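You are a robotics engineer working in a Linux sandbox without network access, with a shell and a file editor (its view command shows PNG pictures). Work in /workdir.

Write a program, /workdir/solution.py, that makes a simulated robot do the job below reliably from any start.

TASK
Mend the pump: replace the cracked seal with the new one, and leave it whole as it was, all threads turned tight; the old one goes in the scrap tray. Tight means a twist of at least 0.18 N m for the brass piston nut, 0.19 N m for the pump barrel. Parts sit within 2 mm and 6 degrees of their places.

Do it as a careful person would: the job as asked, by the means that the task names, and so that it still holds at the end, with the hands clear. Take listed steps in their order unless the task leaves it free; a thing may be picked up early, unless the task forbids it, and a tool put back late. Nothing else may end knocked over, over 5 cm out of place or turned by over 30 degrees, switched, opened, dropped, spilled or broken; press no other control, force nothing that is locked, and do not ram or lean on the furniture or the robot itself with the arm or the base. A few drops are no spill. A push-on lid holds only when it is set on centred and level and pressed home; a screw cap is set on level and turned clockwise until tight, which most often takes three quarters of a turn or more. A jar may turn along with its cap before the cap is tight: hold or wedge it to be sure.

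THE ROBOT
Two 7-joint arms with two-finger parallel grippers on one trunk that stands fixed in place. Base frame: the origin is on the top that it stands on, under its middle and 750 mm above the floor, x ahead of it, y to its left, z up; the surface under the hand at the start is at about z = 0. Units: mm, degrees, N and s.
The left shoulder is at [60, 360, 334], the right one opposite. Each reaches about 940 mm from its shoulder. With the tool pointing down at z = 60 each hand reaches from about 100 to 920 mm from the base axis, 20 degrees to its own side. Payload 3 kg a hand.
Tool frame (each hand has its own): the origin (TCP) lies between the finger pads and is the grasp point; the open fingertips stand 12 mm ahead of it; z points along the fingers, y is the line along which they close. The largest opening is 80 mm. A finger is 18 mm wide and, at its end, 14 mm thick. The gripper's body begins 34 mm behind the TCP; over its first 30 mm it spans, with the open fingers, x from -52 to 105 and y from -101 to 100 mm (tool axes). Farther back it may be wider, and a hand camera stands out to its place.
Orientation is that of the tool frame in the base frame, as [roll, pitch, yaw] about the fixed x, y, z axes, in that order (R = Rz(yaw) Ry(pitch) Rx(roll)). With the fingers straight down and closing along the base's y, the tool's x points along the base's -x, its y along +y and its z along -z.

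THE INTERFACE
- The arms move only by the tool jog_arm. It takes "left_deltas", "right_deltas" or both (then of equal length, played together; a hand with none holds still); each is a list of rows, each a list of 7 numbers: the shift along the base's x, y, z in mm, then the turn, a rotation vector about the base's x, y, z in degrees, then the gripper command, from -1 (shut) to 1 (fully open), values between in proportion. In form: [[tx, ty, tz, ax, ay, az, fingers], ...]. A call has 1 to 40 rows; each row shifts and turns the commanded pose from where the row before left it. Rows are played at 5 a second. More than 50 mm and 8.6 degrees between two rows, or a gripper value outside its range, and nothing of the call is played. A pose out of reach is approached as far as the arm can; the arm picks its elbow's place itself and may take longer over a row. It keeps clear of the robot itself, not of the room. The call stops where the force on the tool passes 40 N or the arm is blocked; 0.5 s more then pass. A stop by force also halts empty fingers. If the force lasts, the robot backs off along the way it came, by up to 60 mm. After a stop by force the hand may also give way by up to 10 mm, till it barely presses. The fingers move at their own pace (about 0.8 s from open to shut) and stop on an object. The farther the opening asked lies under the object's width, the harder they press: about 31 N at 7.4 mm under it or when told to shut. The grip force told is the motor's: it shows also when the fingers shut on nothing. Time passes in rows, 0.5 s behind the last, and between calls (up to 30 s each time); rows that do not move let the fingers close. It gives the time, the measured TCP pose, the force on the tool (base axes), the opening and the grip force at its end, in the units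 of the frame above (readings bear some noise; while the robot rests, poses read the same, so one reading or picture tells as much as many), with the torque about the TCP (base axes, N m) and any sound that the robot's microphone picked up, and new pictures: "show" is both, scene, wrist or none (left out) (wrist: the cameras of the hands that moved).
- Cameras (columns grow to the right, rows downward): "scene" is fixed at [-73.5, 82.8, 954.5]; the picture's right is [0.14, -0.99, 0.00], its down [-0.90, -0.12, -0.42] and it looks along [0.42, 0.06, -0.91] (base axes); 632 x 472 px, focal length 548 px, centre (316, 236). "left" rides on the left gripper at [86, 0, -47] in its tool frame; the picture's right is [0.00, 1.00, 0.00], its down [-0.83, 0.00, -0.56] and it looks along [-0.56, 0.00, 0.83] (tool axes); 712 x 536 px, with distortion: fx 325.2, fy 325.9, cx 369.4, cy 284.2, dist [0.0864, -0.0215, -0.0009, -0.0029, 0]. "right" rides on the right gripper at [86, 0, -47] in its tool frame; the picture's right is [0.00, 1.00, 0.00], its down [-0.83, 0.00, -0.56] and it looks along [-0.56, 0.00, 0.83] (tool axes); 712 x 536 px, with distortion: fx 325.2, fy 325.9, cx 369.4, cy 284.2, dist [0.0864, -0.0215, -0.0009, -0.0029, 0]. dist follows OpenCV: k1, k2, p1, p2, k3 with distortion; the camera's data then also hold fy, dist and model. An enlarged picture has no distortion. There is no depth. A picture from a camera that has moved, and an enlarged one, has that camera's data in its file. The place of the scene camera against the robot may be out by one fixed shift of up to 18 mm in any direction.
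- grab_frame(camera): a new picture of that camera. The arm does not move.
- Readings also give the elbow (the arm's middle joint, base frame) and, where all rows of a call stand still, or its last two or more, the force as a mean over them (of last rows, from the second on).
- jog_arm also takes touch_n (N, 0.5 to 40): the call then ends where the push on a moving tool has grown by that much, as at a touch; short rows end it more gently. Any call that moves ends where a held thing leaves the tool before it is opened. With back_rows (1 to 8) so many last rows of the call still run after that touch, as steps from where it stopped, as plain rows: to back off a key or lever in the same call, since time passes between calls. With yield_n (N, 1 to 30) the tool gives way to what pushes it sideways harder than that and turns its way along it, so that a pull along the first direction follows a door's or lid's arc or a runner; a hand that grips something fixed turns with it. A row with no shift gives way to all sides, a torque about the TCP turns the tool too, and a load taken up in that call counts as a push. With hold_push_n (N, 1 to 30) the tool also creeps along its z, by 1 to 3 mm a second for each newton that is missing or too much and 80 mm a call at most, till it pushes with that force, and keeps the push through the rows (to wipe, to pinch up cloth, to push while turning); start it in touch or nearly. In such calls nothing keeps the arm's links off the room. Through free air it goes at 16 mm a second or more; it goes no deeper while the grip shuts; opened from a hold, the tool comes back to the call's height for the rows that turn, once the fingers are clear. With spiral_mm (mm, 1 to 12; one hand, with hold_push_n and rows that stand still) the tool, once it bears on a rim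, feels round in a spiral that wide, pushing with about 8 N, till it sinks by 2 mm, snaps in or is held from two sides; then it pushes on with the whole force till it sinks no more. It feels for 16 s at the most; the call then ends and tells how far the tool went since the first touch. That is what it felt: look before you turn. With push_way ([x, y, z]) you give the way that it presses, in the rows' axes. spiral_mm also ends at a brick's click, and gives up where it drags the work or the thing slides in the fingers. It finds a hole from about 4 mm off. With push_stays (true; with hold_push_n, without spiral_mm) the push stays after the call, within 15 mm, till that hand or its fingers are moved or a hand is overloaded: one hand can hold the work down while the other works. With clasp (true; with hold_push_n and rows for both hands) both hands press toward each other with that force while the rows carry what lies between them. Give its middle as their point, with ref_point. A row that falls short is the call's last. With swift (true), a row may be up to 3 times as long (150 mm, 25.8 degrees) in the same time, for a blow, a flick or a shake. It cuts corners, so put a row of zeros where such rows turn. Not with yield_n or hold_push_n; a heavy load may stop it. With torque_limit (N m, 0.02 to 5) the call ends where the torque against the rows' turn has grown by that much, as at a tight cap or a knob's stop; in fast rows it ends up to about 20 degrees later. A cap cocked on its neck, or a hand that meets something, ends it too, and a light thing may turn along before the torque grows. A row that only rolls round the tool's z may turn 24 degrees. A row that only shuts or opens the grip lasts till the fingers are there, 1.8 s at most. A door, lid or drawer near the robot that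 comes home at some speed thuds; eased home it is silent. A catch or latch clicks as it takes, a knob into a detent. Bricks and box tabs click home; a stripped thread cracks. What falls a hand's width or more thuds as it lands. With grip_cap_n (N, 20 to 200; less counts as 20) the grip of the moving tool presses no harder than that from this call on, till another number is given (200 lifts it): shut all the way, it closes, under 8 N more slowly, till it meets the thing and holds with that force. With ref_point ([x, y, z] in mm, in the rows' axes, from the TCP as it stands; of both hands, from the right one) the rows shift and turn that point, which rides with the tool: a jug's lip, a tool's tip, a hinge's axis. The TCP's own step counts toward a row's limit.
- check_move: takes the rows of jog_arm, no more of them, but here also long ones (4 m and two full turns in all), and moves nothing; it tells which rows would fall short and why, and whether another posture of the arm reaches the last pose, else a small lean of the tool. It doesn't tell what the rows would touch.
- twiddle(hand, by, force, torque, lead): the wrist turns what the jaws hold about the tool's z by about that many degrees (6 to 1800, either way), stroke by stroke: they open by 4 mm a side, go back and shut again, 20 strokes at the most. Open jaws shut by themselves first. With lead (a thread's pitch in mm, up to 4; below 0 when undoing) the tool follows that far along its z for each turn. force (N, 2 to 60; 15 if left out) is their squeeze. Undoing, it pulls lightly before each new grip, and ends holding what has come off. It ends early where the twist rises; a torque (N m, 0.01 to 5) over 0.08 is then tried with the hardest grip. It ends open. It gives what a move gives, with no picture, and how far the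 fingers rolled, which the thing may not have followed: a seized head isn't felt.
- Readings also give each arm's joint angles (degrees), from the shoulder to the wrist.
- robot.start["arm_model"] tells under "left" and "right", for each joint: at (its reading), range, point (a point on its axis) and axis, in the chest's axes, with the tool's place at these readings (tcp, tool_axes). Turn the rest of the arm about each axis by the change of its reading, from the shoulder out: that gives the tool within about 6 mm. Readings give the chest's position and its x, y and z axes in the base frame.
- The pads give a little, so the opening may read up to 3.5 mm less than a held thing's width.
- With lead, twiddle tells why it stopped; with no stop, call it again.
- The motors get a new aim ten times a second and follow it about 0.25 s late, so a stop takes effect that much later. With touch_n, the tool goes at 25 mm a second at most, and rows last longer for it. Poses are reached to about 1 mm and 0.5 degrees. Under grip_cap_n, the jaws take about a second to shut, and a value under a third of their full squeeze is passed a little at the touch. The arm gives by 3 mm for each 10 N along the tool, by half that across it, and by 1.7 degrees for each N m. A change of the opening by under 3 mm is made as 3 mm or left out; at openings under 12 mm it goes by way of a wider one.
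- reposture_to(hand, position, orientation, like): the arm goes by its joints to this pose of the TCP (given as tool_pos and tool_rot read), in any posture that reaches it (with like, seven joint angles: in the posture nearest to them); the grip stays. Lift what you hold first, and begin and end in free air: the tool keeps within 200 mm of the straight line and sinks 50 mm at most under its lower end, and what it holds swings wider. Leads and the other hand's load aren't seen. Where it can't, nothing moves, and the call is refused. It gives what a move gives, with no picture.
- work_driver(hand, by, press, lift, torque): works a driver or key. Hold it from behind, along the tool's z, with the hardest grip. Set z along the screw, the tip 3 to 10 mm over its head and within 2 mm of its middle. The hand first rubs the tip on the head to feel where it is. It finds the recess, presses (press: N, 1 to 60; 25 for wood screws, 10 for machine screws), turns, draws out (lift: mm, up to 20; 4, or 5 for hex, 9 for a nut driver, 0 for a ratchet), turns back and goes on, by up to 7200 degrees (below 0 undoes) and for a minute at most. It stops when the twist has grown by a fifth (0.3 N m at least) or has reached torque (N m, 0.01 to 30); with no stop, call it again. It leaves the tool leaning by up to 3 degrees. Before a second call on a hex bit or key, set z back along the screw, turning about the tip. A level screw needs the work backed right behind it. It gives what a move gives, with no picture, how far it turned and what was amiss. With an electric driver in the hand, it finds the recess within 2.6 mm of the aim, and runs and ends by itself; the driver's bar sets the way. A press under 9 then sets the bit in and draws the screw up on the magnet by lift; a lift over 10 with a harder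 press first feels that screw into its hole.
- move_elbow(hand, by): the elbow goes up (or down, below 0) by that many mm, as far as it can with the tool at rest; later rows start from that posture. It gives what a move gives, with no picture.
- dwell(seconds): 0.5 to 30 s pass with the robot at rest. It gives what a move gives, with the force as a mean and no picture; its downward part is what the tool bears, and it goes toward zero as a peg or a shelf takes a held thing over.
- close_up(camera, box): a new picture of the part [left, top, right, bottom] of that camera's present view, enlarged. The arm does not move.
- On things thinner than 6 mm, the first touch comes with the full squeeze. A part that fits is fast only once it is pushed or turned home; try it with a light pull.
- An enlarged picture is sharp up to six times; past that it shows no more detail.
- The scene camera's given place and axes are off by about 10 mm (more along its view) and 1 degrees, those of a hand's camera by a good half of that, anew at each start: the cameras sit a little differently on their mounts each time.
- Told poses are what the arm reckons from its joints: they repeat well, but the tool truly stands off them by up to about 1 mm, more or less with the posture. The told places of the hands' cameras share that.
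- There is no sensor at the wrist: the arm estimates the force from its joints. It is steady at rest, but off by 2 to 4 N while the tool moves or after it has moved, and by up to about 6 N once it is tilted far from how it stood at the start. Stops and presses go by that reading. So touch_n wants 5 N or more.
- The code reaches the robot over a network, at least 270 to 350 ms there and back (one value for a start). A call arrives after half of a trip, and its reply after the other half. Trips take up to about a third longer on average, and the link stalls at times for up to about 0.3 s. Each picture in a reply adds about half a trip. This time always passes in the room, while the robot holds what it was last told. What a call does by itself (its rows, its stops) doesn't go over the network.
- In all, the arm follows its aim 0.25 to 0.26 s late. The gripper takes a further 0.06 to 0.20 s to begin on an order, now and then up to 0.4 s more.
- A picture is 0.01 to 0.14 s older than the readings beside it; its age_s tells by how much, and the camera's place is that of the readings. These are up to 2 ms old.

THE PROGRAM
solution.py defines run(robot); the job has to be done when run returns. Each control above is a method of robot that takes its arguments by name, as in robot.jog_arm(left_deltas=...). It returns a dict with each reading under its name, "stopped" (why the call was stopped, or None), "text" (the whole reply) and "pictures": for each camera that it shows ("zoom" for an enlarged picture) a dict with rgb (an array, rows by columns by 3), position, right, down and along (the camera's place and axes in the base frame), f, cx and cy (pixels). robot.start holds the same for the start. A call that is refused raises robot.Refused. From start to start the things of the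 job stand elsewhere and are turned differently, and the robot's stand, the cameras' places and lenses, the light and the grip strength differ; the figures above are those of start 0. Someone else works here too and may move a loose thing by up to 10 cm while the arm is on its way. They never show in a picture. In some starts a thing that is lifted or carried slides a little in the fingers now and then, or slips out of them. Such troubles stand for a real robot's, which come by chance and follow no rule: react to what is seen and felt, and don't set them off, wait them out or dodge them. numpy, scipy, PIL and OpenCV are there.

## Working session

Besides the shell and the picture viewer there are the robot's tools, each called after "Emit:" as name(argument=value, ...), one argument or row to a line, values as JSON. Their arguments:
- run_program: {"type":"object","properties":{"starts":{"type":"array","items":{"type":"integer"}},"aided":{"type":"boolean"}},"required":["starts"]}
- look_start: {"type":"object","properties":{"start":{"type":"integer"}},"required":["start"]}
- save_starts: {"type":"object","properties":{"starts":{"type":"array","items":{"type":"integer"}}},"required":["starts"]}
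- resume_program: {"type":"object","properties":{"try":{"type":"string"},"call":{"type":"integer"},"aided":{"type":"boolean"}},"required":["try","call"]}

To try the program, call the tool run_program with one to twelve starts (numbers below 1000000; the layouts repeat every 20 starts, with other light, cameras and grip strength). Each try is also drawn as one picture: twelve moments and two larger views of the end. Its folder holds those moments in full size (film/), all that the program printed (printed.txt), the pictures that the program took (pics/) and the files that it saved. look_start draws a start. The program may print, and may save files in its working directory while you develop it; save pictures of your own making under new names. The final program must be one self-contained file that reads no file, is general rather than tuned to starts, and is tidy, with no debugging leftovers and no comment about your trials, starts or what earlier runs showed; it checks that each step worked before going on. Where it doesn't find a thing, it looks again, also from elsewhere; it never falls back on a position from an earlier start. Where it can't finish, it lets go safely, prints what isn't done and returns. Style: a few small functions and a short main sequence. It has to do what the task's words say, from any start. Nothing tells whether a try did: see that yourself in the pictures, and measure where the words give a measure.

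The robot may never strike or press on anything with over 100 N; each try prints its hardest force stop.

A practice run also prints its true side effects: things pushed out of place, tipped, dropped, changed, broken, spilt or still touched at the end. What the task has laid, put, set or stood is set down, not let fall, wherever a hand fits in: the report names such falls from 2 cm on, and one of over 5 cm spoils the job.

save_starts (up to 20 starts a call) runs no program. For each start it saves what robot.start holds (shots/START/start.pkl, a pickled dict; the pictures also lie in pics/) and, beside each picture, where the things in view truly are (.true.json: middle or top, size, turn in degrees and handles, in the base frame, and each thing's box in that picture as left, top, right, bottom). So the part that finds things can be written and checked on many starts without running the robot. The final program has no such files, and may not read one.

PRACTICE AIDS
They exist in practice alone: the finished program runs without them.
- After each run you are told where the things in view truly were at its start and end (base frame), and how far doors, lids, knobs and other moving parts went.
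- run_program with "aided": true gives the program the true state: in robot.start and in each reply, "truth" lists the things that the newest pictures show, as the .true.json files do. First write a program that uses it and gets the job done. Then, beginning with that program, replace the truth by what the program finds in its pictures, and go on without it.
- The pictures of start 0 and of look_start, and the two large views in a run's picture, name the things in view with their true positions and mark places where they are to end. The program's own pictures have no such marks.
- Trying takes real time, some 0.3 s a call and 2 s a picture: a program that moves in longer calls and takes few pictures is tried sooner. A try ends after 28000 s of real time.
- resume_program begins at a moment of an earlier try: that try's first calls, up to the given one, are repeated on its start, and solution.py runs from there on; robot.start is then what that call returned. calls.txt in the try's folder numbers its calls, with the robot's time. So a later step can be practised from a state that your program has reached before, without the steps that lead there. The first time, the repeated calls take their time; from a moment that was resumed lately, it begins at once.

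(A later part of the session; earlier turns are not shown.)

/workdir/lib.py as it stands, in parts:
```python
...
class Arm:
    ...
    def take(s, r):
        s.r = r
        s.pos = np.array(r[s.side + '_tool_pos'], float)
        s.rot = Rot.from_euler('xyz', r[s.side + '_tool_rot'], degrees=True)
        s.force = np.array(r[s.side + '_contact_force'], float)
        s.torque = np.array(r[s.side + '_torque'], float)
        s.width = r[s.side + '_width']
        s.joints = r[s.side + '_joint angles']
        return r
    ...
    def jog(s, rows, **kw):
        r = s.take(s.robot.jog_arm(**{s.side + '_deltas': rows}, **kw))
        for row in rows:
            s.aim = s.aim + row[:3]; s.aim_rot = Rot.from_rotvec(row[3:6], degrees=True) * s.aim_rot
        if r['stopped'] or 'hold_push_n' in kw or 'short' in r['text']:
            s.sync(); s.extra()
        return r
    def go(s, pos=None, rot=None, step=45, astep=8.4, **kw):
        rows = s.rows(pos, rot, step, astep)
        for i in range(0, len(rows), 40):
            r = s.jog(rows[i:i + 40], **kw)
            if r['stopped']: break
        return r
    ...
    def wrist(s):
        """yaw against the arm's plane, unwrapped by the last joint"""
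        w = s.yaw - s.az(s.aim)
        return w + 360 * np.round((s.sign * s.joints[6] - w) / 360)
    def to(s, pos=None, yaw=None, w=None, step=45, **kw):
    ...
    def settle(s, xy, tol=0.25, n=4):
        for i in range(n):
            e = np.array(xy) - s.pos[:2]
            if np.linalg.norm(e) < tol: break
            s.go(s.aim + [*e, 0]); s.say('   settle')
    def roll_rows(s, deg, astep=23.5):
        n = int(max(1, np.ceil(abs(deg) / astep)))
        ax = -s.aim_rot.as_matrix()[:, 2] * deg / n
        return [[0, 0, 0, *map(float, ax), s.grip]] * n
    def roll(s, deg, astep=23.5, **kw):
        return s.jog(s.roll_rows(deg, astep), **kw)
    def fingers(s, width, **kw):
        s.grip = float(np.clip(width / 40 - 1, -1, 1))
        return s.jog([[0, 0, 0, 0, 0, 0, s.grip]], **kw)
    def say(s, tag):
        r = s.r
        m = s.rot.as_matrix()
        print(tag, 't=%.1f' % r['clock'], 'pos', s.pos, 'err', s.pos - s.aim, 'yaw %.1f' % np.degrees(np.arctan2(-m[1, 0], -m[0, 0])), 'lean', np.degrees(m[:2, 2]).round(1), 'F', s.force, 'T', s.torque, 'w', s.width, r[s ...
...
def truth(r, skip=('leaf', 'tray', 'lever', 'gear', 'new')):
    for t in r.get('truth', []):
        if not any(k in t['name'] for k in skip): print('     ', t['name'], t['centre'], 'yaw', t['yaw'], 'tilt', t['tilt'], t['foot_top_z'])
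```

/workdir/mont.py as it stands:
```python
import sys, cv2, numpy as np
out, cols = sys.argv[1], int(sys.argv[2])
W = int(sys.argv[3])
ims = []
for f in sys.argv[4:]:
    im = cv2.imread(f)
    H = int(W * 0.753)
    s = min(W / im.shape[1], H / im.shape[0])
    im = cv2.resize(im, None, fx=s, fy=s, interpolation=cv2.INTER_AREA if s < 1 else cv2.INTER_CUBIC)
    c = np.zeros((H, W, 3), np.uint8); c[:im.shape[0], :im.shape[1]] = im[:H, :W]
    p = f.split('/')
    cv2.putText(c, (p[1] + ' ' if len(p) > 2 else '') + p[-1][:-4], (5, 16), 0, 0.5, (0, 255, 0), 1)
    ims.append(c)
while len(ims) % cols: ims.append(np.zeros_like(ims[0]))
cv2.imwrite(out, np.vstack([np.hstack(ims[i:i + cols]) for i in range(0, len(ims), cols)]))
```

Emit:
run_program(
  starts=[1,0,3,4,5,7,8],
  aided=true,
)

```text
start 1: the program ran to its end; ended at 64 s after 32 calls; force stops 0; side effects: none; picture: runs/010_start1/film.png
truly, at the start (base frame, mm): new seal middle [257.0, 28.0, 7.0], turned -112.0 degrees; pump barrel middle [355.0, 110.0, 84.0], turned -90.0 degrees; scrap tray top [380.0, -99.0, 4.0], turned -96.0 degrees; pump leaflet middle [563.0, 35.0, 133.0], turned -90.0 degrees; scrap tray middle [380.0, -99.0, 13.0], turned -96.0 degrees
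truly, at the end (base frame, mm): new seal middle [257.0, 28.0, 7.0], turned -112.0 degrees; pump barrel middle [355.0, 110.0, 84.0], turned -90.0 degrees; scrap tray top [380.0, -99.0, 4.0], turned -96.0 degrees; scrap tray middle [380.0, -99.0, 13.0], turned -96.0 degrees; pump leaflet middle [563.0, 35.0, 133.0], turned -90.0 degrees; red thumb lever middle [340.0, -422.0, 8.0], turned -76.0 degrees
.0 0.0 q [ 30  31  31 131 -36  27  90] STOP stopped in row 6 (right hand): the force on the tool changed by as much as was asked; the commanded pose now lies on the row's line, as far along as the tool got
   >> right joints allow a turn about the tool's z of: [100.0, -310.0] | stopped in row 13 (right hand): the force on the tool changed by as much as was asked; the commanded pose now lies on the row's line, as far along as the tool got
minus x off t=21.1 pos [311.   50.8  50.1] err [0. 0. 0.] yaw -0.2 lean [-0.2 -0.2] F [-1.5 -0.4  0.8] T [ 0.12  0.   -0.1 ] w 80.0 0.0 q [ 22  27  31 138 -36  23  84] STOP stopped in row 13 (right hand): the force on the tool changed by as much as was asked; the commanded pose now lies on the row's line, as far along as the tool got
   >> right joints allow a turn about the tool's z of: [280.0, -130.0] | stopped in row 13 (right hand): the force on the tool changed by as much as was asked; the commanded pose now lies on the row's line, as far along as the tool got
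plus x off t=34.8 pos [310.7  45.8  50.1] err [0. 0. 0.] yaw -179.9 lean [ 0.2 -0.3] F [-0.7  1.3  1.3] T [ 0.16  0.07 -0.11] w 80.0 0.1 q [  29   25   25  139  -30   21 -100] STOP stopped in row 13 (right hand): the force on the tool changed by as much as was asked; the commanded pose now lies on the row's line, as far along as the tool got
   >> right joints allow a turn about the tool's z of: [260.0, -140.0] | stopped in row 5 (right hand): the force on the tool changed by as much as was asked; the commanded pose now lies on the row's line, as far along as the tool got
camera front t=42.5 pos [221.  109.   50.1] err [0. 0. 0.] yaw -180.0 lean [0.3 0.2] F [-1.5  0.5 -1. ] T [ 0.14  0.19 -0.05] w 80.0 0.1 q [ 36  28  31 135 -37  24 -83] STOP stopped in row 5 (right hand): the force on the tool changed by as much as was asked; the commanded pose now lies on the row's line, as far along as the tool got
   >> right joints allow a turn about the tool's z of: [270.0, -140.0] | stopped in row 9 (right hand): the force on the tool changed by as much as was asked; the commanded pose now lies on the row's line, as far along as the tool got
camera side t=51.0 pos [270.4  72.9  49.3] err [0. 0. 0.] yaw 179.9 lean [-0.5  0. ] F [ 0.3  0.4 -0.9] T [ 0.08  0.33 -0.08] w 80.0 0.0 q [ 28  27  31 138 -35  23 -91] STOP stopped in row 9 (right hand): the force on the tool changed by as much as was asked; the commanded pose now lies on the row's line, as far along as the tool got

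start 0: the program ran to its end; ended at 4 s after 1 calls; force stops 0; side effects: none; picture: runs/010_start0/film.png
truly, at the start (base frame, mm): new seal middle [239.0, 86.0, 7.0], turned -57.0 degrees; pump barrel middle [305.0, 160.0, 84.0], turned -90.0 degrees; scrap tray top [368.0, -69.0, 4.0], turned -92.0 degrees; pump leaflet middle [540.0, 111.0, 133.0], turned -91.0 degrees; scrap tray middle [368.0, -69.0, 13.0], turned -92.0 degrees
truly, at the end (base frame, mm): new seal middle [239.0, 86.0, 7.0], turned -57.0 degrees; pump barrel middle [305.0, 160.0, 84.0], turned -90.0 degrees; scrap tray top [368.0, -69.0, 4.0], turned -92.0 degrees; pump leaflet middle [540.0, 111.0, 133.0], turned -91.0 degrees; scrap tray middle [368.0, -69.0, 13.0], turned -92.0 degrees; red thumb lever middle [290.0, -372.0, 8.0], turned -76.0 degrees
left t=2.9 pos [290.  200.5 400.5] err [0.  0.5 0.5] yaw -90.0 lean [-0.1  0. ] F [ 1.4  0.5 -0.9] T [ 0.06  0.25 -0.04] w 79.9 0.1 q [ 24 -53   8 152   6  81 -62]  
right t=2.9 pos [ 290.  -201.   399.5] err [ 0.  -1.  -0.5] yaw 90.3 lean [ 0.2 -0.1] F [-0.8  0.7 -1.2] T [ 0.02 -0.02  0.06] w 79.9 0.0 q [ 45 -53  -8 152  -6  80 -49]

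start 3: the program ran to its end; ended at 4 s after 1 calls; force stops 0; side effects: none; picture: runs/010_start3/film.png
truly, at the start (base frame, mm): new seal middle [374.0, -23.0, 7.0], turned -109.0 degrees; pump barrel middle [355.0, 110.0, 84.0], turned -90.0 degrees; scrap tray top [246.0, -42.0, 4.0], turned -109.0 degrees; pump leaflet middle [571.0, 182.0, 133.0], turned -88.0 degrees
truly, at the end (base frame, mm): new seal middle [374.0, -23.0, 7.0], turned -109.0 degrees; pump barrel middle [355.0, 110.0, 84.0], turned -90.0 degrees; scrap tray top [246.0, -42.0, 4.0], turned -109.0 degrees; pump leaflet middle [571.0, 182.0, 133.0], turned -88.0 degrees; scrap tray middle [246.0, -42.0, 13.0], turned -109.0 degrees
left t=3.7 pos [290.1 199.8 399.5] err [ 0.1 -0.2 -0.5] yaw -89.8 lean [-0.1  0.2] F [2.1 1.8 1. ] T [-0.16  0.04  0.1 ] w 80.0 0.1 q [ 30 -52   4 152   3  80 -58]  
right t=3.7 pos [ 290.5 -199.3  400.6] err [0.5 0.7 0.6] yaw 90.2 lean [-0.1 -0.1] F [ 0.7  0.3 -1. ] T [-0.01  0.05  0.05] w 80.0 0.1 q [ 33 -52   1 152   1  80 -56]

start 4: the program ran to its end; ended at 4 s after 1 calls; force stops 0; side effects: none; picture: runs/010_start4/film.png
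truly, at the start (base frame, mm): new seal middle [298.0, 38.0, 7.0], turned 123.0 degrees; pump barrel middle [355.0, 110.0, 84.0], turned -90.0 degrees; scrap tray top [267.0, -96.0, 4.0], turned -74.0 degrees; pump leaflet middle [576.0, 57.0, 133.0], turned -71.0 degrees
truly, at the end (base frame, mm): new seal middle [298.0, 38.0, 7.0], turned 123.0 degrees; pump barrel middle [355.0, 110.0, 84.0], turned -90.0 degrees; scrap tray top [267.0, -96.0, 4.0], turned -74.0 degrees; scrap tray middle [267.0, -96.0, 13.0], turned -74.0 degrees; pump leaflet middle [576.0, 57.0, 133.0], turned -71.0 degrees
left t=3.1 pos [290.1 199.8 399.4] err [ 0.1 -0.2 -0.6] yaw -89.9 lean [-0.2 -0. ] F [ 0.5 -0.3 -0.5] T [0.07 0.09 0.  ] w 80.0 0.0 q [ 32 -52   2 152   2  80 -57]  
right t=3.1 pos [ 289.7 -200.   400.1] err [-0.3  0.   0.1] yaw 89.9 lean [ 0.4 -0.2] F [ 1.6  2.3 -0.1] T [-0.07  0.16 -0.08] w 80.0 0.0 q [ 30 -53   4 152   3  80 -58]

start 5: the program ran to its end; ended at 4 s after 1 calls; force stops 0; side effects: none; picture: runs/010_start5/film.png
truly, at the start (base frame, mm): new seal middle [195.0, 37.0, 7.0], turned -64.0 degrees; pump barrel middle [255.0, 110.0, 84.0], turned -90.0 degrees; scrap tray top [322.0, -37.0, 4.0], turned 168.0 degrees; pump leaflet middle [527.0, 202.0, 133.0], turned -91.0 degrees
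truly, at the end (base frame, mm): new seal middle [195.0, 37.0, 7.0], turned -64.0 degrees; pump barrel middle [255.0, 110.0, 84.0], turned -90.0 degrees; scrap tray top [322.0, -37.0, 4.0], turned 168.0 degrees; pump leaflet middle [527.0, 202.0, 133.0], turned -91.0 degrees; scrap tray middle [322.0, -37.0, 13.0], turned 168.0 degrees
left t=3.1 pos [289.7 200.2 400.3] err [-0.3  0.2  0.3] yaw -90.0 lean [-0.1  0. ] F [ 2.1 -2.3 -0.1] T [ 0.4   0.3  -0.01] w 80.1 0.0 q [ 34 -52   0 152   0  80 -56]  
right t=3.1 pos [ 290.3 -200.4  399.1] err [ 0.3 -0.4 -0.9] yaw 90.1 lean [ 0.  -0.1] F [ 1.4  1.9 -0.5] T [-0.16  0.23 -0.08] w 80.1 0.1 q [ 39 -52  -3 152  -3  80 -52]

start 7: the program ran to its end; ended at 4 s after 1 calls; force stops 0; side effects: none; picture: runs/010_start7/film.png
truly, at the start (base frame, mm): new seal middle [247.0, -23.0, 7.0], turned 61.0 degrees; pump barrel middle [355.0, 110.0, 84.0], turned -90.0 degrees; scrap tray top [420.0, -16.0, 4.0], turned -102.0 degrees; pump leaflet middle [612.0, 207.0, 133.0], turned -92.0 degrees; scrap tray middle [420.0, -16.0, 13.0], turned -102.0 degrees
truly, at the end (base frame, mm): new seal middle [247.0, -23.0, 7.0], turned 61.0 degrees; pump barrel middle [355.0, 110.0, 84.0], turned -90.0 degrees; scrap tray top [420.0, -16.0, 4.0], turned -102.0 degrees; pump leaflet middle [612.0, 207.0, 133.0], turned -92.0 degrees
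left t=3.0 pos [289.2 200.2 400.4] err [-0.8  0.2  0.4] yaw -90.1 lean [-0.1  0. ] F [ 0.8 -0.1 -0.1] T [0.15 0.07 0.06] w 80.0 0.0 q [ 31 -53   3 152   2  80 -58]  
right t=3.0 pos [ 289.4 -200.6  399.9] err [-0.6 -0.6 -0.1] yaw 90.3 lean [0.1 0.2] F [1.2 0.5 1.4] T [-0.03  0.06  0.08] w 80.0 0.1 q [ 39 -53  -4 153  -3  80 -53]

start 8: the program ran to its end; ended at 3 s after 1 calls; force stops 0; side effects: none; picture: runs/010_start8/film.png
truly, at the start (base frame, mm): new seal middle [329.0, 36.0, 7.0], turned -71.0 degrees; pump barrel middle [355.0, 110.0, 84.0], turned -90.0 degrees; scrap tray top [395.0, -101.0, 4.0], turned -86.0 degrees; pump leaflet middle [610.0, 215.0, 133.0], turned -97.0 degrees; scrap tray middle [395.0, -101.0, 13.0], turned -86.0 degrees
truly, at the end (base frame, mm): new seal middle [329.0, 36.0, 7.0], turned -71.0 degrees; pump barrel middle [355.0, 110.0, 84.0], turned -90.0 degrees; scrap tray top [395.0, -101.0, 4.0], turned -86.0 degrees; scrap tray middle [395.0, -101.0, 13.0], turned -86.0 degrees; pump leaflet middle [610.0, 215.0, 133.0], turned -97.0 degrees
left t=2.9 pos [290.1 200.8 400.1] err [0.1 0.8 0.1] yaw -90.3 lean [-0.1  0.1] F [ 0.4 -0.1  0.2] T [0.11 0.11 0.  ] w 80.0 0.1 q [ 28 -53   5 152   4  80 -60]  
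right t=2.9 pos [ 289.6 -200.4  399.7] err [-0.4 -0.4 -0.3] yaw 90.2 lean [0.2 0.3] F [-0.5  0.   1.6] T [ 0.01 -0.13  0.03] w 80.0 0.0 q [ 34 -53   0 153   1  80 -56]
```

```bash
cd /workdir; cut -c1-150 runs/010_start1/printed.txt | grep -v '>>'; python3 mont.py tmp/a.png 2 712 $(ls runs/010_start1/pics/*left.png | tail -2)
```

```text
left t=3.1 pos [289.1 200.3 400.1] err [-0.9  0.3  0.1] yaw -89.9 lean [ 0.2 -0.1] F [-0.9  1.5 -1.1] T [-0.02  0.11  0.  ] w 80.0 0.0 q [ 36 -53   0 
right t=3.1 pos [ 289.8 -200.6  400.3] err [-0.2 -0.6  0.3] yaw 90.1 lean [-0.   0.2] F [ 0.6 -0.2  0.3] T [ 0.36  0.39 -0.08] w 80.0 0.0 q [ 36 -53  
left t=6.7 pos [329.3 481.4 379.8] err [-0.7  1.4 -0.2] yaw -89.9 lean [ 0.1 -0.1] F [-2.2 -2.7  1. ] T [ 0.24 -0.27  0.1 ] w 80.0 0.0 q [ 19 -60 -32 
right t=6.7 pos [228.5  59.3 200.7] err [-1.5 -0.7  0.7] yaw 0.0 lean [ 0.  -0.1] F [ 1.9  1.6 -0.5] T [-0.02  0.36  0.01] w 80.0 0.1 q [ 17  -7  52 1
minus x t=11.8 pos [277.6 109.3  49.7] err [0. 0. 0.] yaw 0.2 lean [0.3 0.1] F [ 0.   0.1 -0.1] T [-0.07  0.2  -0.11] w 80.0 0.0 q [ 30  31  31 131 -3
minus x off t=21.1 pos [311.   50.8  50.1] err [0. 0. 0.] yaw -0.2 lean [-0.2 -0.2] F [-1.5 -0.4  0.8] T [ 0.12  0.   -0.1 ] w 80.0 0.0 q [ 22  27  31
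plus x off t=34.8 pos [310.7  45.8  50.1] err [0. 0. 0.] yaw -179.9 lean [ 0.2 -0.3] F [-0.7  1.3  1.3] T [ 0.16  0.07 -0.11] w 80.0 0.1 q [  29   25 
camera front t=42.5 pos [221.  109.   50.1] err [0. 0. 0.] yaw -180.0 lean [0.3 0.2] F [-1.5  0.5 -1. ] T [ 0.14  0.19 -0.05] w 80.0 0.1 q [ 36  28  3
camera side t=51.0 pos [270.4  72.9  49.3] err [0. 0. 0.] yaw 179.9 lean [-0.5  0. ] F [ 0.3  0.4 -0.9] T [ 0.08  0.33 -0.08] w 80.0 0.0 q [ 28  27  3
```

View /workdir/tmp/a.png

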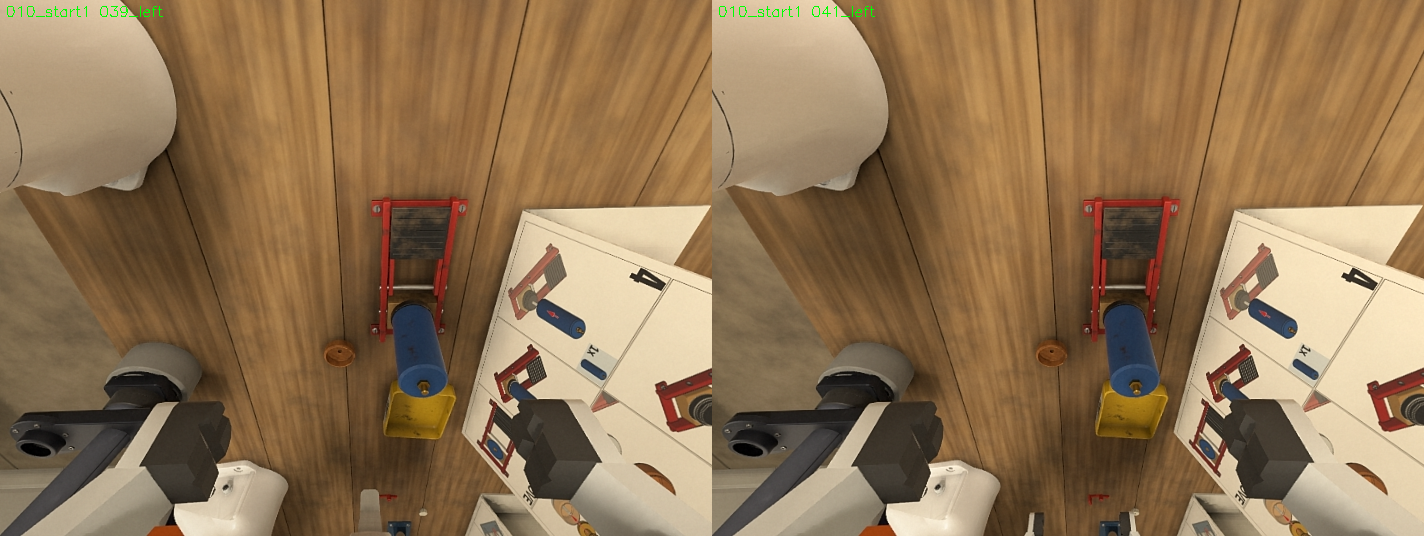

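```bash
cd /workdir; cat > solution.py <<'EOF'
import sys, re; sys.path.insert(0, '/workdir')
from lib import *
P = np.array([355., 110.])
LOG = []
def G(w): return float(np.clip(w / 40 - 1, -1, 1))
def look(A, tag, point, half=40):
    cam = A.robot.start['pictures'][A.side]
    R0 = Rot.from_euler('xyz', A.robot.start[A.side + '_tool_rot'], degrees=True); p0 = np.array(A.robot.start[A.side + '_tool_pos'])
    q = R0.apply(A.rot.inv().apply(np.array(point, float) - A.pos)) + p0 - cam['position']
    d = q @ cam['along']; u = cam['cx'] + cam['f'] * (q @ cam['right']) / d; v = cam['cy'] + cam['f'] * (q @ cam['down']) / d
    h = cam['f'] * half / d
    H, W = cam['rgb'].shape[:2]
    r = A.robot.close_up(camera=A.side, box=[int(max(0, u - 1.33 * h)), int(max(0, v - h)), int(min(W, u + 1.33 * h)), int(min(H, v + h))])
    LOG.append(dict(tag=tag, pos=A.pos, rot=A.rot.as_matrix(), pic=r['pictures']['zoom'], truth=r.get('truth'), point=point, width=A.width))
    pickle.dump(LOG, open('log.pkl', 'wb'))
    truth(r, ('leaf', 'tray', 'lever', 'gear') + tuple(k for k in ('barrel', 'nut', 'new', 'cracked') if k not in tag))
def regrip(A, width, w, dz):
    rows = [[0, 0, dz, 0, 0, 0, A.grip], [0, 0, 0, 0, 0, 0, G(width + 9)]]
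    A.grip = G(width + 9); rows += A.roll_rows(w - A.wrist())
    A.grip = -1; rows += [[0, 0, 0, 0, 0, 0, -1]]
    return rows
def unscrew(A, name, width, pitch):
    for k in range(12):
        A.jog(regrip(A, width, -75, 0 if k == 0 else -4 + pitch * 0.72) + A.roll_rows(260)); A.say('stroke')
        z0 = A.pos[2]
        A.go(A.aim + [0, 0, 4])
        if k == 0: look(A, name + ' first stroke', A.pos)
        if A.pos[2] - z0 > 2.5: print('free after', k + 1); return True
def screw(A, name, width, pitch, limit):
    for k in range(12):
        A.jog(regrip(A, width, 185, 0)); A.go(A.aim + [0, 0, -1.5]); 
        A.roll(-260, torque_limit=limit); A.say('screw')
        stopped = A.r['stopped']
        look(A, name + ' screwed', A.pos)
        if stopped: break
        A.go([*P, A.pos[2]])
    for i in range(6):
        A.roll(-6, 3); A.say(' tighten')
        truth(A.robot.close_up(camera=A.side, box=[200, 200, 500, 450]), ('leaf', 'tray', 'lever', 'gear') + tuple(k for k in ('barrel', 'nut', 'new', 'cracked') if k not in name))
def lower(A, xy, z, tag):
    A.to([*xy, z], touch_n=6, step=3); A.say(tag)
def run(robot):
    t = {t['name']: t.get('centre', t.get('top')) for t in robot.start['truth']}
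    S, T = t['new seal'][:2], t['scrap tray'][:2]
    off = np.array([{257: 0, 254: 1, 221: 2}[int(S[0])], 0])
    B, N = (200, 130), (250, 260)
    L = Arm(robot, 'left'); R = Arm(robot, 'right')
    t0 = L.r['clock']
    L.take(robot.reposture_to(hand='left', position=[280, 590, 400], orientation=[180, 0, 180], like=[-45, -40, 0, 145, 0, 75, -45])); L.say('parked')
    R.to([*P, 260], 0); look(R, 'barrel high', [*P, 110], 55)
    R.to([*P, 160]); look(R, 'barrel low', [*P, 115], 45)
    R.to(yaw=180); look(R, 'barrel low', [*P, 115], 45)
    R.to([*P, 118], step=20); R.settle(P)
    if not unscrew(R, 'barrel', 51, 2): return
    R.to([*P, 215], step=15); look(R, 'barrel held', R.pos + [0, 0, -35], 70)
    R.to([*B, 215], 60); R.to([*B, 100]); lower(R, B, 75, 'barrel down')
    R.fingers(75); R.to([*B, 160]); R.fingers(36)
    R.to([*P, 160], 0); look(R, 'nut cracked on pump', [*P, 103], 35)
    R.to([*P, 114.5], step=20); R.settle(P)
    if not unscrew(R, 'nut', 24.5, 1): return
    R.to([*P, 160], step=15); look(R, 'nut held', R.pos + [0, 0, -10], 28)
    R.to([*N, 160], 90); R.to([*N, 38]); lower(R, N, 15, 'nut down')
    R.fingers(60); R.to([*N, 160]); R.to([*P, 160], 60); look(R, 'cracked on pump', [*P, 95], 35)
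    R.to([*P, 101], step=20); R.settle(P); R.fingers(0); R.say('grip old')
    R.to([*P, 112], step=4); R.say('up'); R.to([*P, 150]); look(R, 'cracked held', R.pos + [0, 0, -7], 32)
    R.to([*T, 150], 0); R.to([*T, 32]); lower(R, T, 10, 'old down'); R.fingers(56)
    R.to([*T, 150], show='wrist'); look(R, 'cracked in tray', [*T, 10], 70)
    R.to([*P, 150], 60); look(R, 'bare piston', [*P, 90], 35)
    R.to([*S, 150], 60); look(R, 'new on bench', [*S, 7], 40)
    R.to([*S, 50]); look(R, 'new on bench', [*S, 7], 35)
    R.to([*S, 14], step=15); R.settle(S); R.fingers(0); R.say('grip new')
    R.to([*S, 140]); R.to([*P, 140]); look(R, 'new held', R.pos + [0, 0, -7], 32)
    R.to([*P, 122]); R.settle(P + off); lower(R, R.aim[:2], 96, 'new on stud')
    if R.pos[2] > 104:
        R.jog([[0, 0, 0, 0, 0, 0, -1]] * 2, hold_push_n=8, spiral_mm=4); R.say('spiral')
    R.fingers(60); R.to([*P, 150]); look(R, 'new on pump', [*P, 95], 35)
    R.to([*N, 150], 90); look(R, 'nut on bench', [*N, 13], 35)
    R.to([*N, 60]); look(R, 'nut on bench', [*N, 13], 30)
    R.to([*N, 24.5], step=15); R.settle(N); R.fingers(0); R.say('grip nut')
    R.to([*N, 150]); R.to([*P, 150], w=185); look(R, 'nut held', R.pos + [0, 0, -10], 28)
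    R.to([*P, 135]); R.settle(P + off); lower(R, R.aim[:2], 110, 'nut on stud')
    if R.pos[2] > 123:
        R.jog([[0, 0, 0, 0, 0, 0, -1]] * 2, hold_push_n=8, spiral_mm=4); R.say('spiral')
    R.fingers(34); R.to([*P, R.pos[2]]); R.settle(P)
    screw(R, 'nut', 24.5, 1, 0.2)
    R.fingers(40); R.to([*P, 160]); R.fingers(80); look(R, 'nut new on pump', [*P, 103], 35)
    R.to([*B, 160], 60); look(R, 'barrel on bench', [*B, 85], 45)
    R.to([*B, 88], step=20); R.settle(B); R.fingers(0); R.say('grip barrel')
    R.to([*B, 215]); R.to([*P, 215], w=185); look(R, 'barrel held', R.pos + [0, 0, -35], 70)
    R.to([*P, 195]); R.settle(P + off); lower(R, R.aim[:2], 112, 'barrel on')
    if R.pos[2] > 128:
        R.jog([[0, 0, 0, 0, 0, 0, -1]] * 2, hold_push_n=8, spiral_mm=4); R.say('spiral')
        lower(R, R.aim[:2], 112, 'barrel on')
    R.fingers(60); R.to([*P, R.pos[2]]); R.settle(P)
    screw(R, 'barrel', 51, 2, 0.25)
    R.fingers(80); R.to([*P, 200]); look(R, 'barrel end', [*P, 100], 55)
EOF
```

```text
(no output)
```

Emit:
run_program(
  starts=[1,15,18],
  aided=true,
)

```text
start 1: the program ran to its end; ended at 362 s after 198 calls; force stops 0; side effects: none; picture: runs/011_start1/film.png
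truly, at the start (base frame, mm): new seal middle [257.0, 28.0, 7.0], turned -112.0 degrees; pump barrel middle [355.0, 110.0, 84.0], turned -90.0 degrees; scrap tray top [380.0, -99.0, 4.0], turned -96.0 degrees; pump leaflet middle [563.0, 35.0, 133.0], turned -90.0 degrees; scrap tray middle [380.0, -99.0, 13.0], turned -96.0 degrees
truly, at the end (base frame, mm): pump barrel middle [355.0, 110.0, 87.0], turned 165.0 degrees; cracked seal middle [378.0, -99.0, 11.0], turned -148.0 degrees; scrap tray top [380.0, -99.0, 4.0], turned -96.0 degrees; pump leaflet middle [563.0, 35.0, 133.0], turned -90.0 degrees; scrap tray middle [380.0, -99.0, 13.0], turned -96.0 degrees
1] err [ 0.4 -1.  -0.1] yaw -117.2 lean [0.  0.2] F [-0.2  0.7 -0.5] T [ 0.11  0.17 -0.12] w 60.5 0.0 q [  -5   44   65  122  -55   50 -150]  
screw t=338.2 pos [354.7 110.2 121.1] err [-0.6 -0.5  0.4] yaw -17.1 lean [ 0.4 -0.1] F [-2.8  0.   1.2] T [ 0.09  0.35 -0.07] w 50.4 27.4 q [ 37  22  21 126 -14  34  85]  
      pump barrel [355.0, 110.0, 88.0] yaw -139.0 tilt 0 [34.0, 142.0]
   >> right joints allow a turn about the tool's z of: [280.0, -80.0] | stopped in row 3 (right hand): the torque grew by the amount asked; the commanded pose is now the measured one
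screw t=347.6 pos [354.9 110.  121.2] err [0. 0. 0.] yaw -137.1 lean [-0.2  0.1] F [1.4 2.8 0.1] T [-0.01  0.34  0.06] w 51.0 27.4 q [  -3   41   62  123  -51   48 -132] STOP stopped in row 3 (right hand): the torque grew by the amount asked; the commanded pose is now the measured one
      pump barrel [355.0, 110.0, 88.0] yaw -159.0 tilt 0 [34.0, 142.0]
 tighten t=349.4 pos [354.9 110.  121.2] err [0. 0. 0.] yaw -142.8 lean [-0.2  0.1] F [2.1 0.5 0.5] T [0.2  0.46 0.  ] w 51.0 27.2 q [  -2   40   61  123  -50   47 -127]  
      pump barrel [355.0, 110.0, 88.0] yaw -165.0 tilt 0 [34.0, 142.0]
 tighten t=351.2 pos [354.9 110.  121.1] err [ 0.   0.  -0.1] yaw -148.9 lean [-0.2  0.1] F [ 2.2 -0.1  1.3] T [ 0.16  0.38 -0.11] w 51.0 27.1 q [  -2   39   60  123  -49   47 -121]  
      pump barrel [355.0, 110.0, 88.0] yaw -171.0 tilt 0 [34.0, 142.0]
 tighten t=353.1 pos [354.9 110.  121.1] err [ 0.   0.  -0.1] yaw -154.6 lean [-0.2  0.1] F [1.8 1.2 1.1] T [-0.07  0.37 -0.06] w 51.0 27.1 q [  -1   39   59  123  -48   46 -116]  
      pump barrel [355.0, 110.0, 87.0] yaw -177.0 tilt 0 [33.0, 141.0]
 tighten t=354.9 pos [354.9 110.1 121.1] err [ 0.   0.1 -0.1] yaw -160.7 lean [-0.1  0.1] F [1.9 1.5 2.6] T [ 0.1   0.46 -0.19] w 51.0 27.4 q [   0   38   58  123  -47   45 -110]  
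      pump barrel [355.0, 110.0, 87.0] yaw 177.0 tilt 0 [33.0, 141.0]
 tighten t=356.8 pos [354.9 110.1 121.1] err [ 0.   0.1 -0.1] yaw -166.8 lean [-0.1  0.1] F [1.  0.3 1. ] T [ 0.18  0.23 -0.14] w 51.0 27.3 q [   1   37   58  123  -46   45 -105]  
      pump barrel [355.0, 110.0, 87.0] yaw 171.0 tilt 0 [33.0, 141.0]
 tighten t=358.6 pos [354.9 110.1 121.1] err [ 0.   0.1 -0.1] yaw -172.6 lean [-0.1  0.1] F [ 1.8 -1.1  0.9] T [0.33 0.49 0.01] w 51.0 27.1 q [   1   36   57  124  -45   44 -100]  
      pump barrel [355.0, 110.0, 87.0] yaw 165.0 tilt 0 [33.0, 141.0]
      pump barrel [355.0, 110.0, 87.0] yaw 165.0 tilt 0 [33.0, 141.0]

start 15: the program ran to its end; ended at 356 s after 201 calls; force stops 0; side effects: none; picture: runs/011_start15/film.png
truly, at the start (base frame, mm): new seal middle [254.0, -53.0, 7.0], turned 147.0 degrees; pump barrel middle [355.0, 110.0, 84.0], turned -90.0 degrees; scrap tray top [406.0, -38.0, 4.0], turned -108.0 degrees; pump leaflet middle [629.0, 69.0, 133.0], turned -92.0 degrees
truly, at the end (base frame, mm): pump barrel middle [355.0, 110.0, 87.0], turned 172.0 degrees; cracked seal middle [405.0, -38.0, 11.0], turned -149.0 degrees; scrap tray top [406.0, -38.0, 4.0], turned -108.0 degrees; scrap tray middle [406.0, -38.0, 13.0], turned -108.0 degrees; pump leaflet middle [629.0, 69.0, 133.0], turned -92.0 degrees
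 123.5] err [1.1 0.6 0.4] yaw -117.0 lean [0.2 0.2] F [ 1.6 -3.   2.4] T [ 0.25  0.31 -0.04] w 59.9 0.0 q [   5   33   53  124  -41   42 -158]  
screw t=332.0 pos [356.  109.8 122.2] err [2.1 0.  0.6] yaw -17.4 lean [ 0.1 -0. ] F [4.9 2.1 2.7] T [-0.14  0.35 -0.07] w 50.7 26.3 q [ 49  20   9 126  -5  34  79]  
      pump barrel [355.0, 110.0, 88.0] yaw -127.0 tilt 0 [34.0, 142.0]
   >> right joints allow a turn about the tool's z of: [310.0, -90.0] | stopped in row 3 (right hand): the torque grew by the amount asked; the commanded pose is now the measured one
screw t=342.3 pos [355.5 109.9 121.8] err [0. 0. 0.] yaw -142.5 lean [ 0.3 -0.1] F [ 0.5 -1.5  1.8] T [ 0.2   0.15 -0.01] w 50.2 26.5 q [   9   31   49  124  -37   40 -135] STOP stopped in row 3 (right hand): the torque grew by the amount asked; the commanded pose is now the measured one
      pump barrel [355.0, 110.0, 88.0] yaw -152.0 tilt 0 [34.0, 142.0]
 tighten t=344.0 pos [355.5 109.9 121.8] err [0. 0. 0.] yaw -148.5 lean [ 0.3 -0.2] F [ 2.8 -2.7  2.1] T [ 0.2   0.46 -0.17] w 50.2 26.0 q [  10   30   48  124  -36   40 -129]  
      pump barrel [355.0, 110.0, 88.0] yaw -158.0 tilt 0 [34.0, 142.0]
 tighten t=345.7 pos [355.5 109.9 121.8] err [0. 0. 0.] yaw -154.3 lean [ 0.3 -0.2] F [ 3.  -1.3  1.3] T [ 0.08  0.52 -0.15] w 50.2 25.6 q [  10   30   47  124  -35   40 -124]  
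      pump barrel [355.0, 110.0, 87.0] yaw -164.0 tilt 0 [33.0, 141.0]
 tighten t=347.3 pos [355.5 109.9 121.8] err [0. 0. 0.] yaw -160.6 lean [ 0.3 -0.2] F [ 0.7 -2.1 -0.4] T [ 0.1   0.09 -0.14] w 50.2 25.9 q [  12   29   46  125  -34   40 -118]  
      pump barrel [355.0, 110.0, 87.0] yaw -170.0 tilt 0 [33.0, 141.0]
 tighten t=348.9 pos [355.5 109.9 121.7] err [ 0.   0.  -0.1] yaw -166.5 lean [ 0.3 -0.2] F [ 2.7 -2.7  1.6] T [0.15 0.38 0.06] w 50.2 26.1 q [  12   28   45  125  -33   39 -113]  
      pump barrel [355.0, 110.0, 87.0] yaw -176.0 tilt 0 [33.0, 141.0]
 tighten t=350.6 pos [355.5 109.9 121.7] err [ 0.   0.  -0.1] yaw -172.5 lean [ 0.2 -0.3] F [ 1.7 -0.9  1.6] T [-0.05  0.25  0.  ] w 50.2 26.1 q [  14   28   44  125  -32   39 -108]  
      pump barrel [355.0, 110.0, 87.0] yaw 178.0 tilt 0 [33.0, 141.0]
 tighten t=352.2 pos [355.5 109.9 121.7] err [ 0.   0.  -0.1] yaw -178.7 lean [ 0.2 -0.3] F [ 1.4 -2.3  2.7] T [0.01 0.06 0.06] w 50.2 25.8 q [  14   28   43  125  -31   39 -102]  
      pump barrel [355.0, 110.0, 87.0] yaw 172.0 tilt 0 [33.0, 141.0]
      pump barrel [355.0, 110.0, 87.0] yaw 172.0 tilt 0 [33.0, 141.0]

start 18: the program ran to its end; ended at 337 s after 187 calls; force stops 1, the hardest at 40 N; side effects: none; picture: runs/011_start18/film.png
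truly, at the start (base frame, mm): new seal middle [221.0, -55.0, 7.0], turned 178.0 degrees; pump barrel middle [355.0, 110.0, 84.0], turned -90.0 degrees; scrap tray top [397.0, -99.0, 4.0], turned -93.0 degrees; pump leaflet middle [610.0, 49.0, 133.0], turned -81.0 degrees; scrap tray middle [397.0, -99.0, 13.0], turned -93.0 degrees
truly, at the end (base frame, mm): new seal middle [221.0, -132.0, 7.0], turned 179.0 degrees; pump barrel middle [355.0, 110.0, 88.0], turned 8.0 degrees; cracked seal middle [395.0, -99.0, 11.0], turned -150.0 degrees; scrap tray top [397.0, -99.0, 4.0], turned -93.0 degrees; pump leaflet middle [610.0, 49.0, 133.0], turned -81.0 degrees; scrap tray middle [397.0, -99.0, 13.0], turned -93.0 degrees
27  0.06 -0.05] w 50.9 42.7 q [  -9   51   70  121  -61   56 -146] STOP stopped in row 26 (right hand): the force on the tool changed by as much as was asked; the commanded pose now lies on the row's line, as far along as the tool got
   settle t=317.5 pos [355.2 109.9 122. ] err [ 1.3 -0.6 -0.1] yaw -117.1 lean [-0.1  0. ] F [-0.4 -1.6  0.4] T [ 0.21  0.17 -0.04] w 60.0 0.2 q [  -9   51   70  122  -61   56 -146]  
   >> right joints allow a turn about the tool's z of: [210.0, -150.0] | stops so far: 1, the hardest at 40 N | stopped in row 6 (right hand): the torque grew by the amount asked; the commanded pose is now the measured one
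screw t=323.3 pos [355.4 109.7 121.8] err [0. 0. 0.] yaw 154.9 lean [0.  0.1] F [-0.2 -1.4  1. ] T [-0.07  0.08  0.03] w 50.9 42.9 q [ -1  39  60 123 -48  46 -65] STOP stopped in row 6 (right hand): the torque grew by the amount asked; the commanded pose is now the measured one
      pump barrel [355.0, 110.0, 88.0] yaw 44.0 tilt 0 [34.0, 142.0]
 tighten t=325.1 pos [355.4 109.7 121.8] err [0. 0. 0.] yaw 149.1 lean [0.1 0.1] F [ 0.2 -1.4  1.7] T [ 0.03 -0.01  0.16] w 50.9 43.0 q [  0  38  59 123 -47  46 -60]  
      pump barrel [355.0, 110.0, 88.0] yaw 38.0 tilt 0 [34.0, 142.0]
 tighten t=326.8 pos [355.4 109.7 121.8] err [0. 0. 0.] yaw 143.3 lean [0.1 0.1] F [-1.3 -1.5  1.3] T [ 0.15 -0.02  0.11] w 50.9 43.1 q [  0  37  58 123 -46  45 -55]  
      pump barrel [355.0, 110.0, 88.0] yaw 32.0 tilt 0 [34.0, 142.0]
 tighten t=328.5 pos [355.3 109.6 121.7] err [-0.1 -0.1 -0.1] yaw 137.4 lean [0.1 0.1] F [-0.9 -0.6  1.2] T [ 0.2  -0.02  0.09] w 50.9 43.5 q [  1  36  57 124 -45  44 -50]  
      pump barrel [355.0, 110.0, 88.0] yaw 26.0 tilt 0 [34.0, 142.0]
 tighten t=330.2 pos [355.3 109.6 121.7] err [-0.1 -0.1 -0.1] yaw 131.4 lean [0.1 0.1] F [ 1.5 -2.2  0.8] T [0.29 0.2  0.05] w 50.9 43.1 q [  2  35  56 124 -44  44 -44]  
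      pump barrel [355.0, 110.0, 88.0] yaw 20.0 tilt 0 [34.0, 142.0]
 tighten t=331.9 pos [355.3 109.6 121.7] err [-0.1 -0.1 -0.1] yaw 125.1 lean [0.1 0.1] F [ 0.7 -2.   0. ] T [ 0.23  0.13 -0.01] w 50.9 43.3 q [  2  35  56 124 -44  44 -38]  
      pump barrel [355.0, 110.0, 88.0] yaw 14.0 tilt 0 [34.0, 142.0]
 tighten t=333.6 pos [355.3 109.6 121.7] err [-0.1 -0.1 -0.1] yaw 119.2 lean [0.1 0. ] F [-1.3 -1.2  0.7] T [ 0.06 -0.02 -0.05] w 50.9 42.8 q [  3  34  55 124 -43  43 -33]  
      pump barrel [355.0, 110.0, 88.0] yaw 8.0 tilt 0 [34.0, 142.0]
      pump barrel [355.0, 110.0, 88.0] yaw 8.0 tilt 0 [34.0, 142.0]
```

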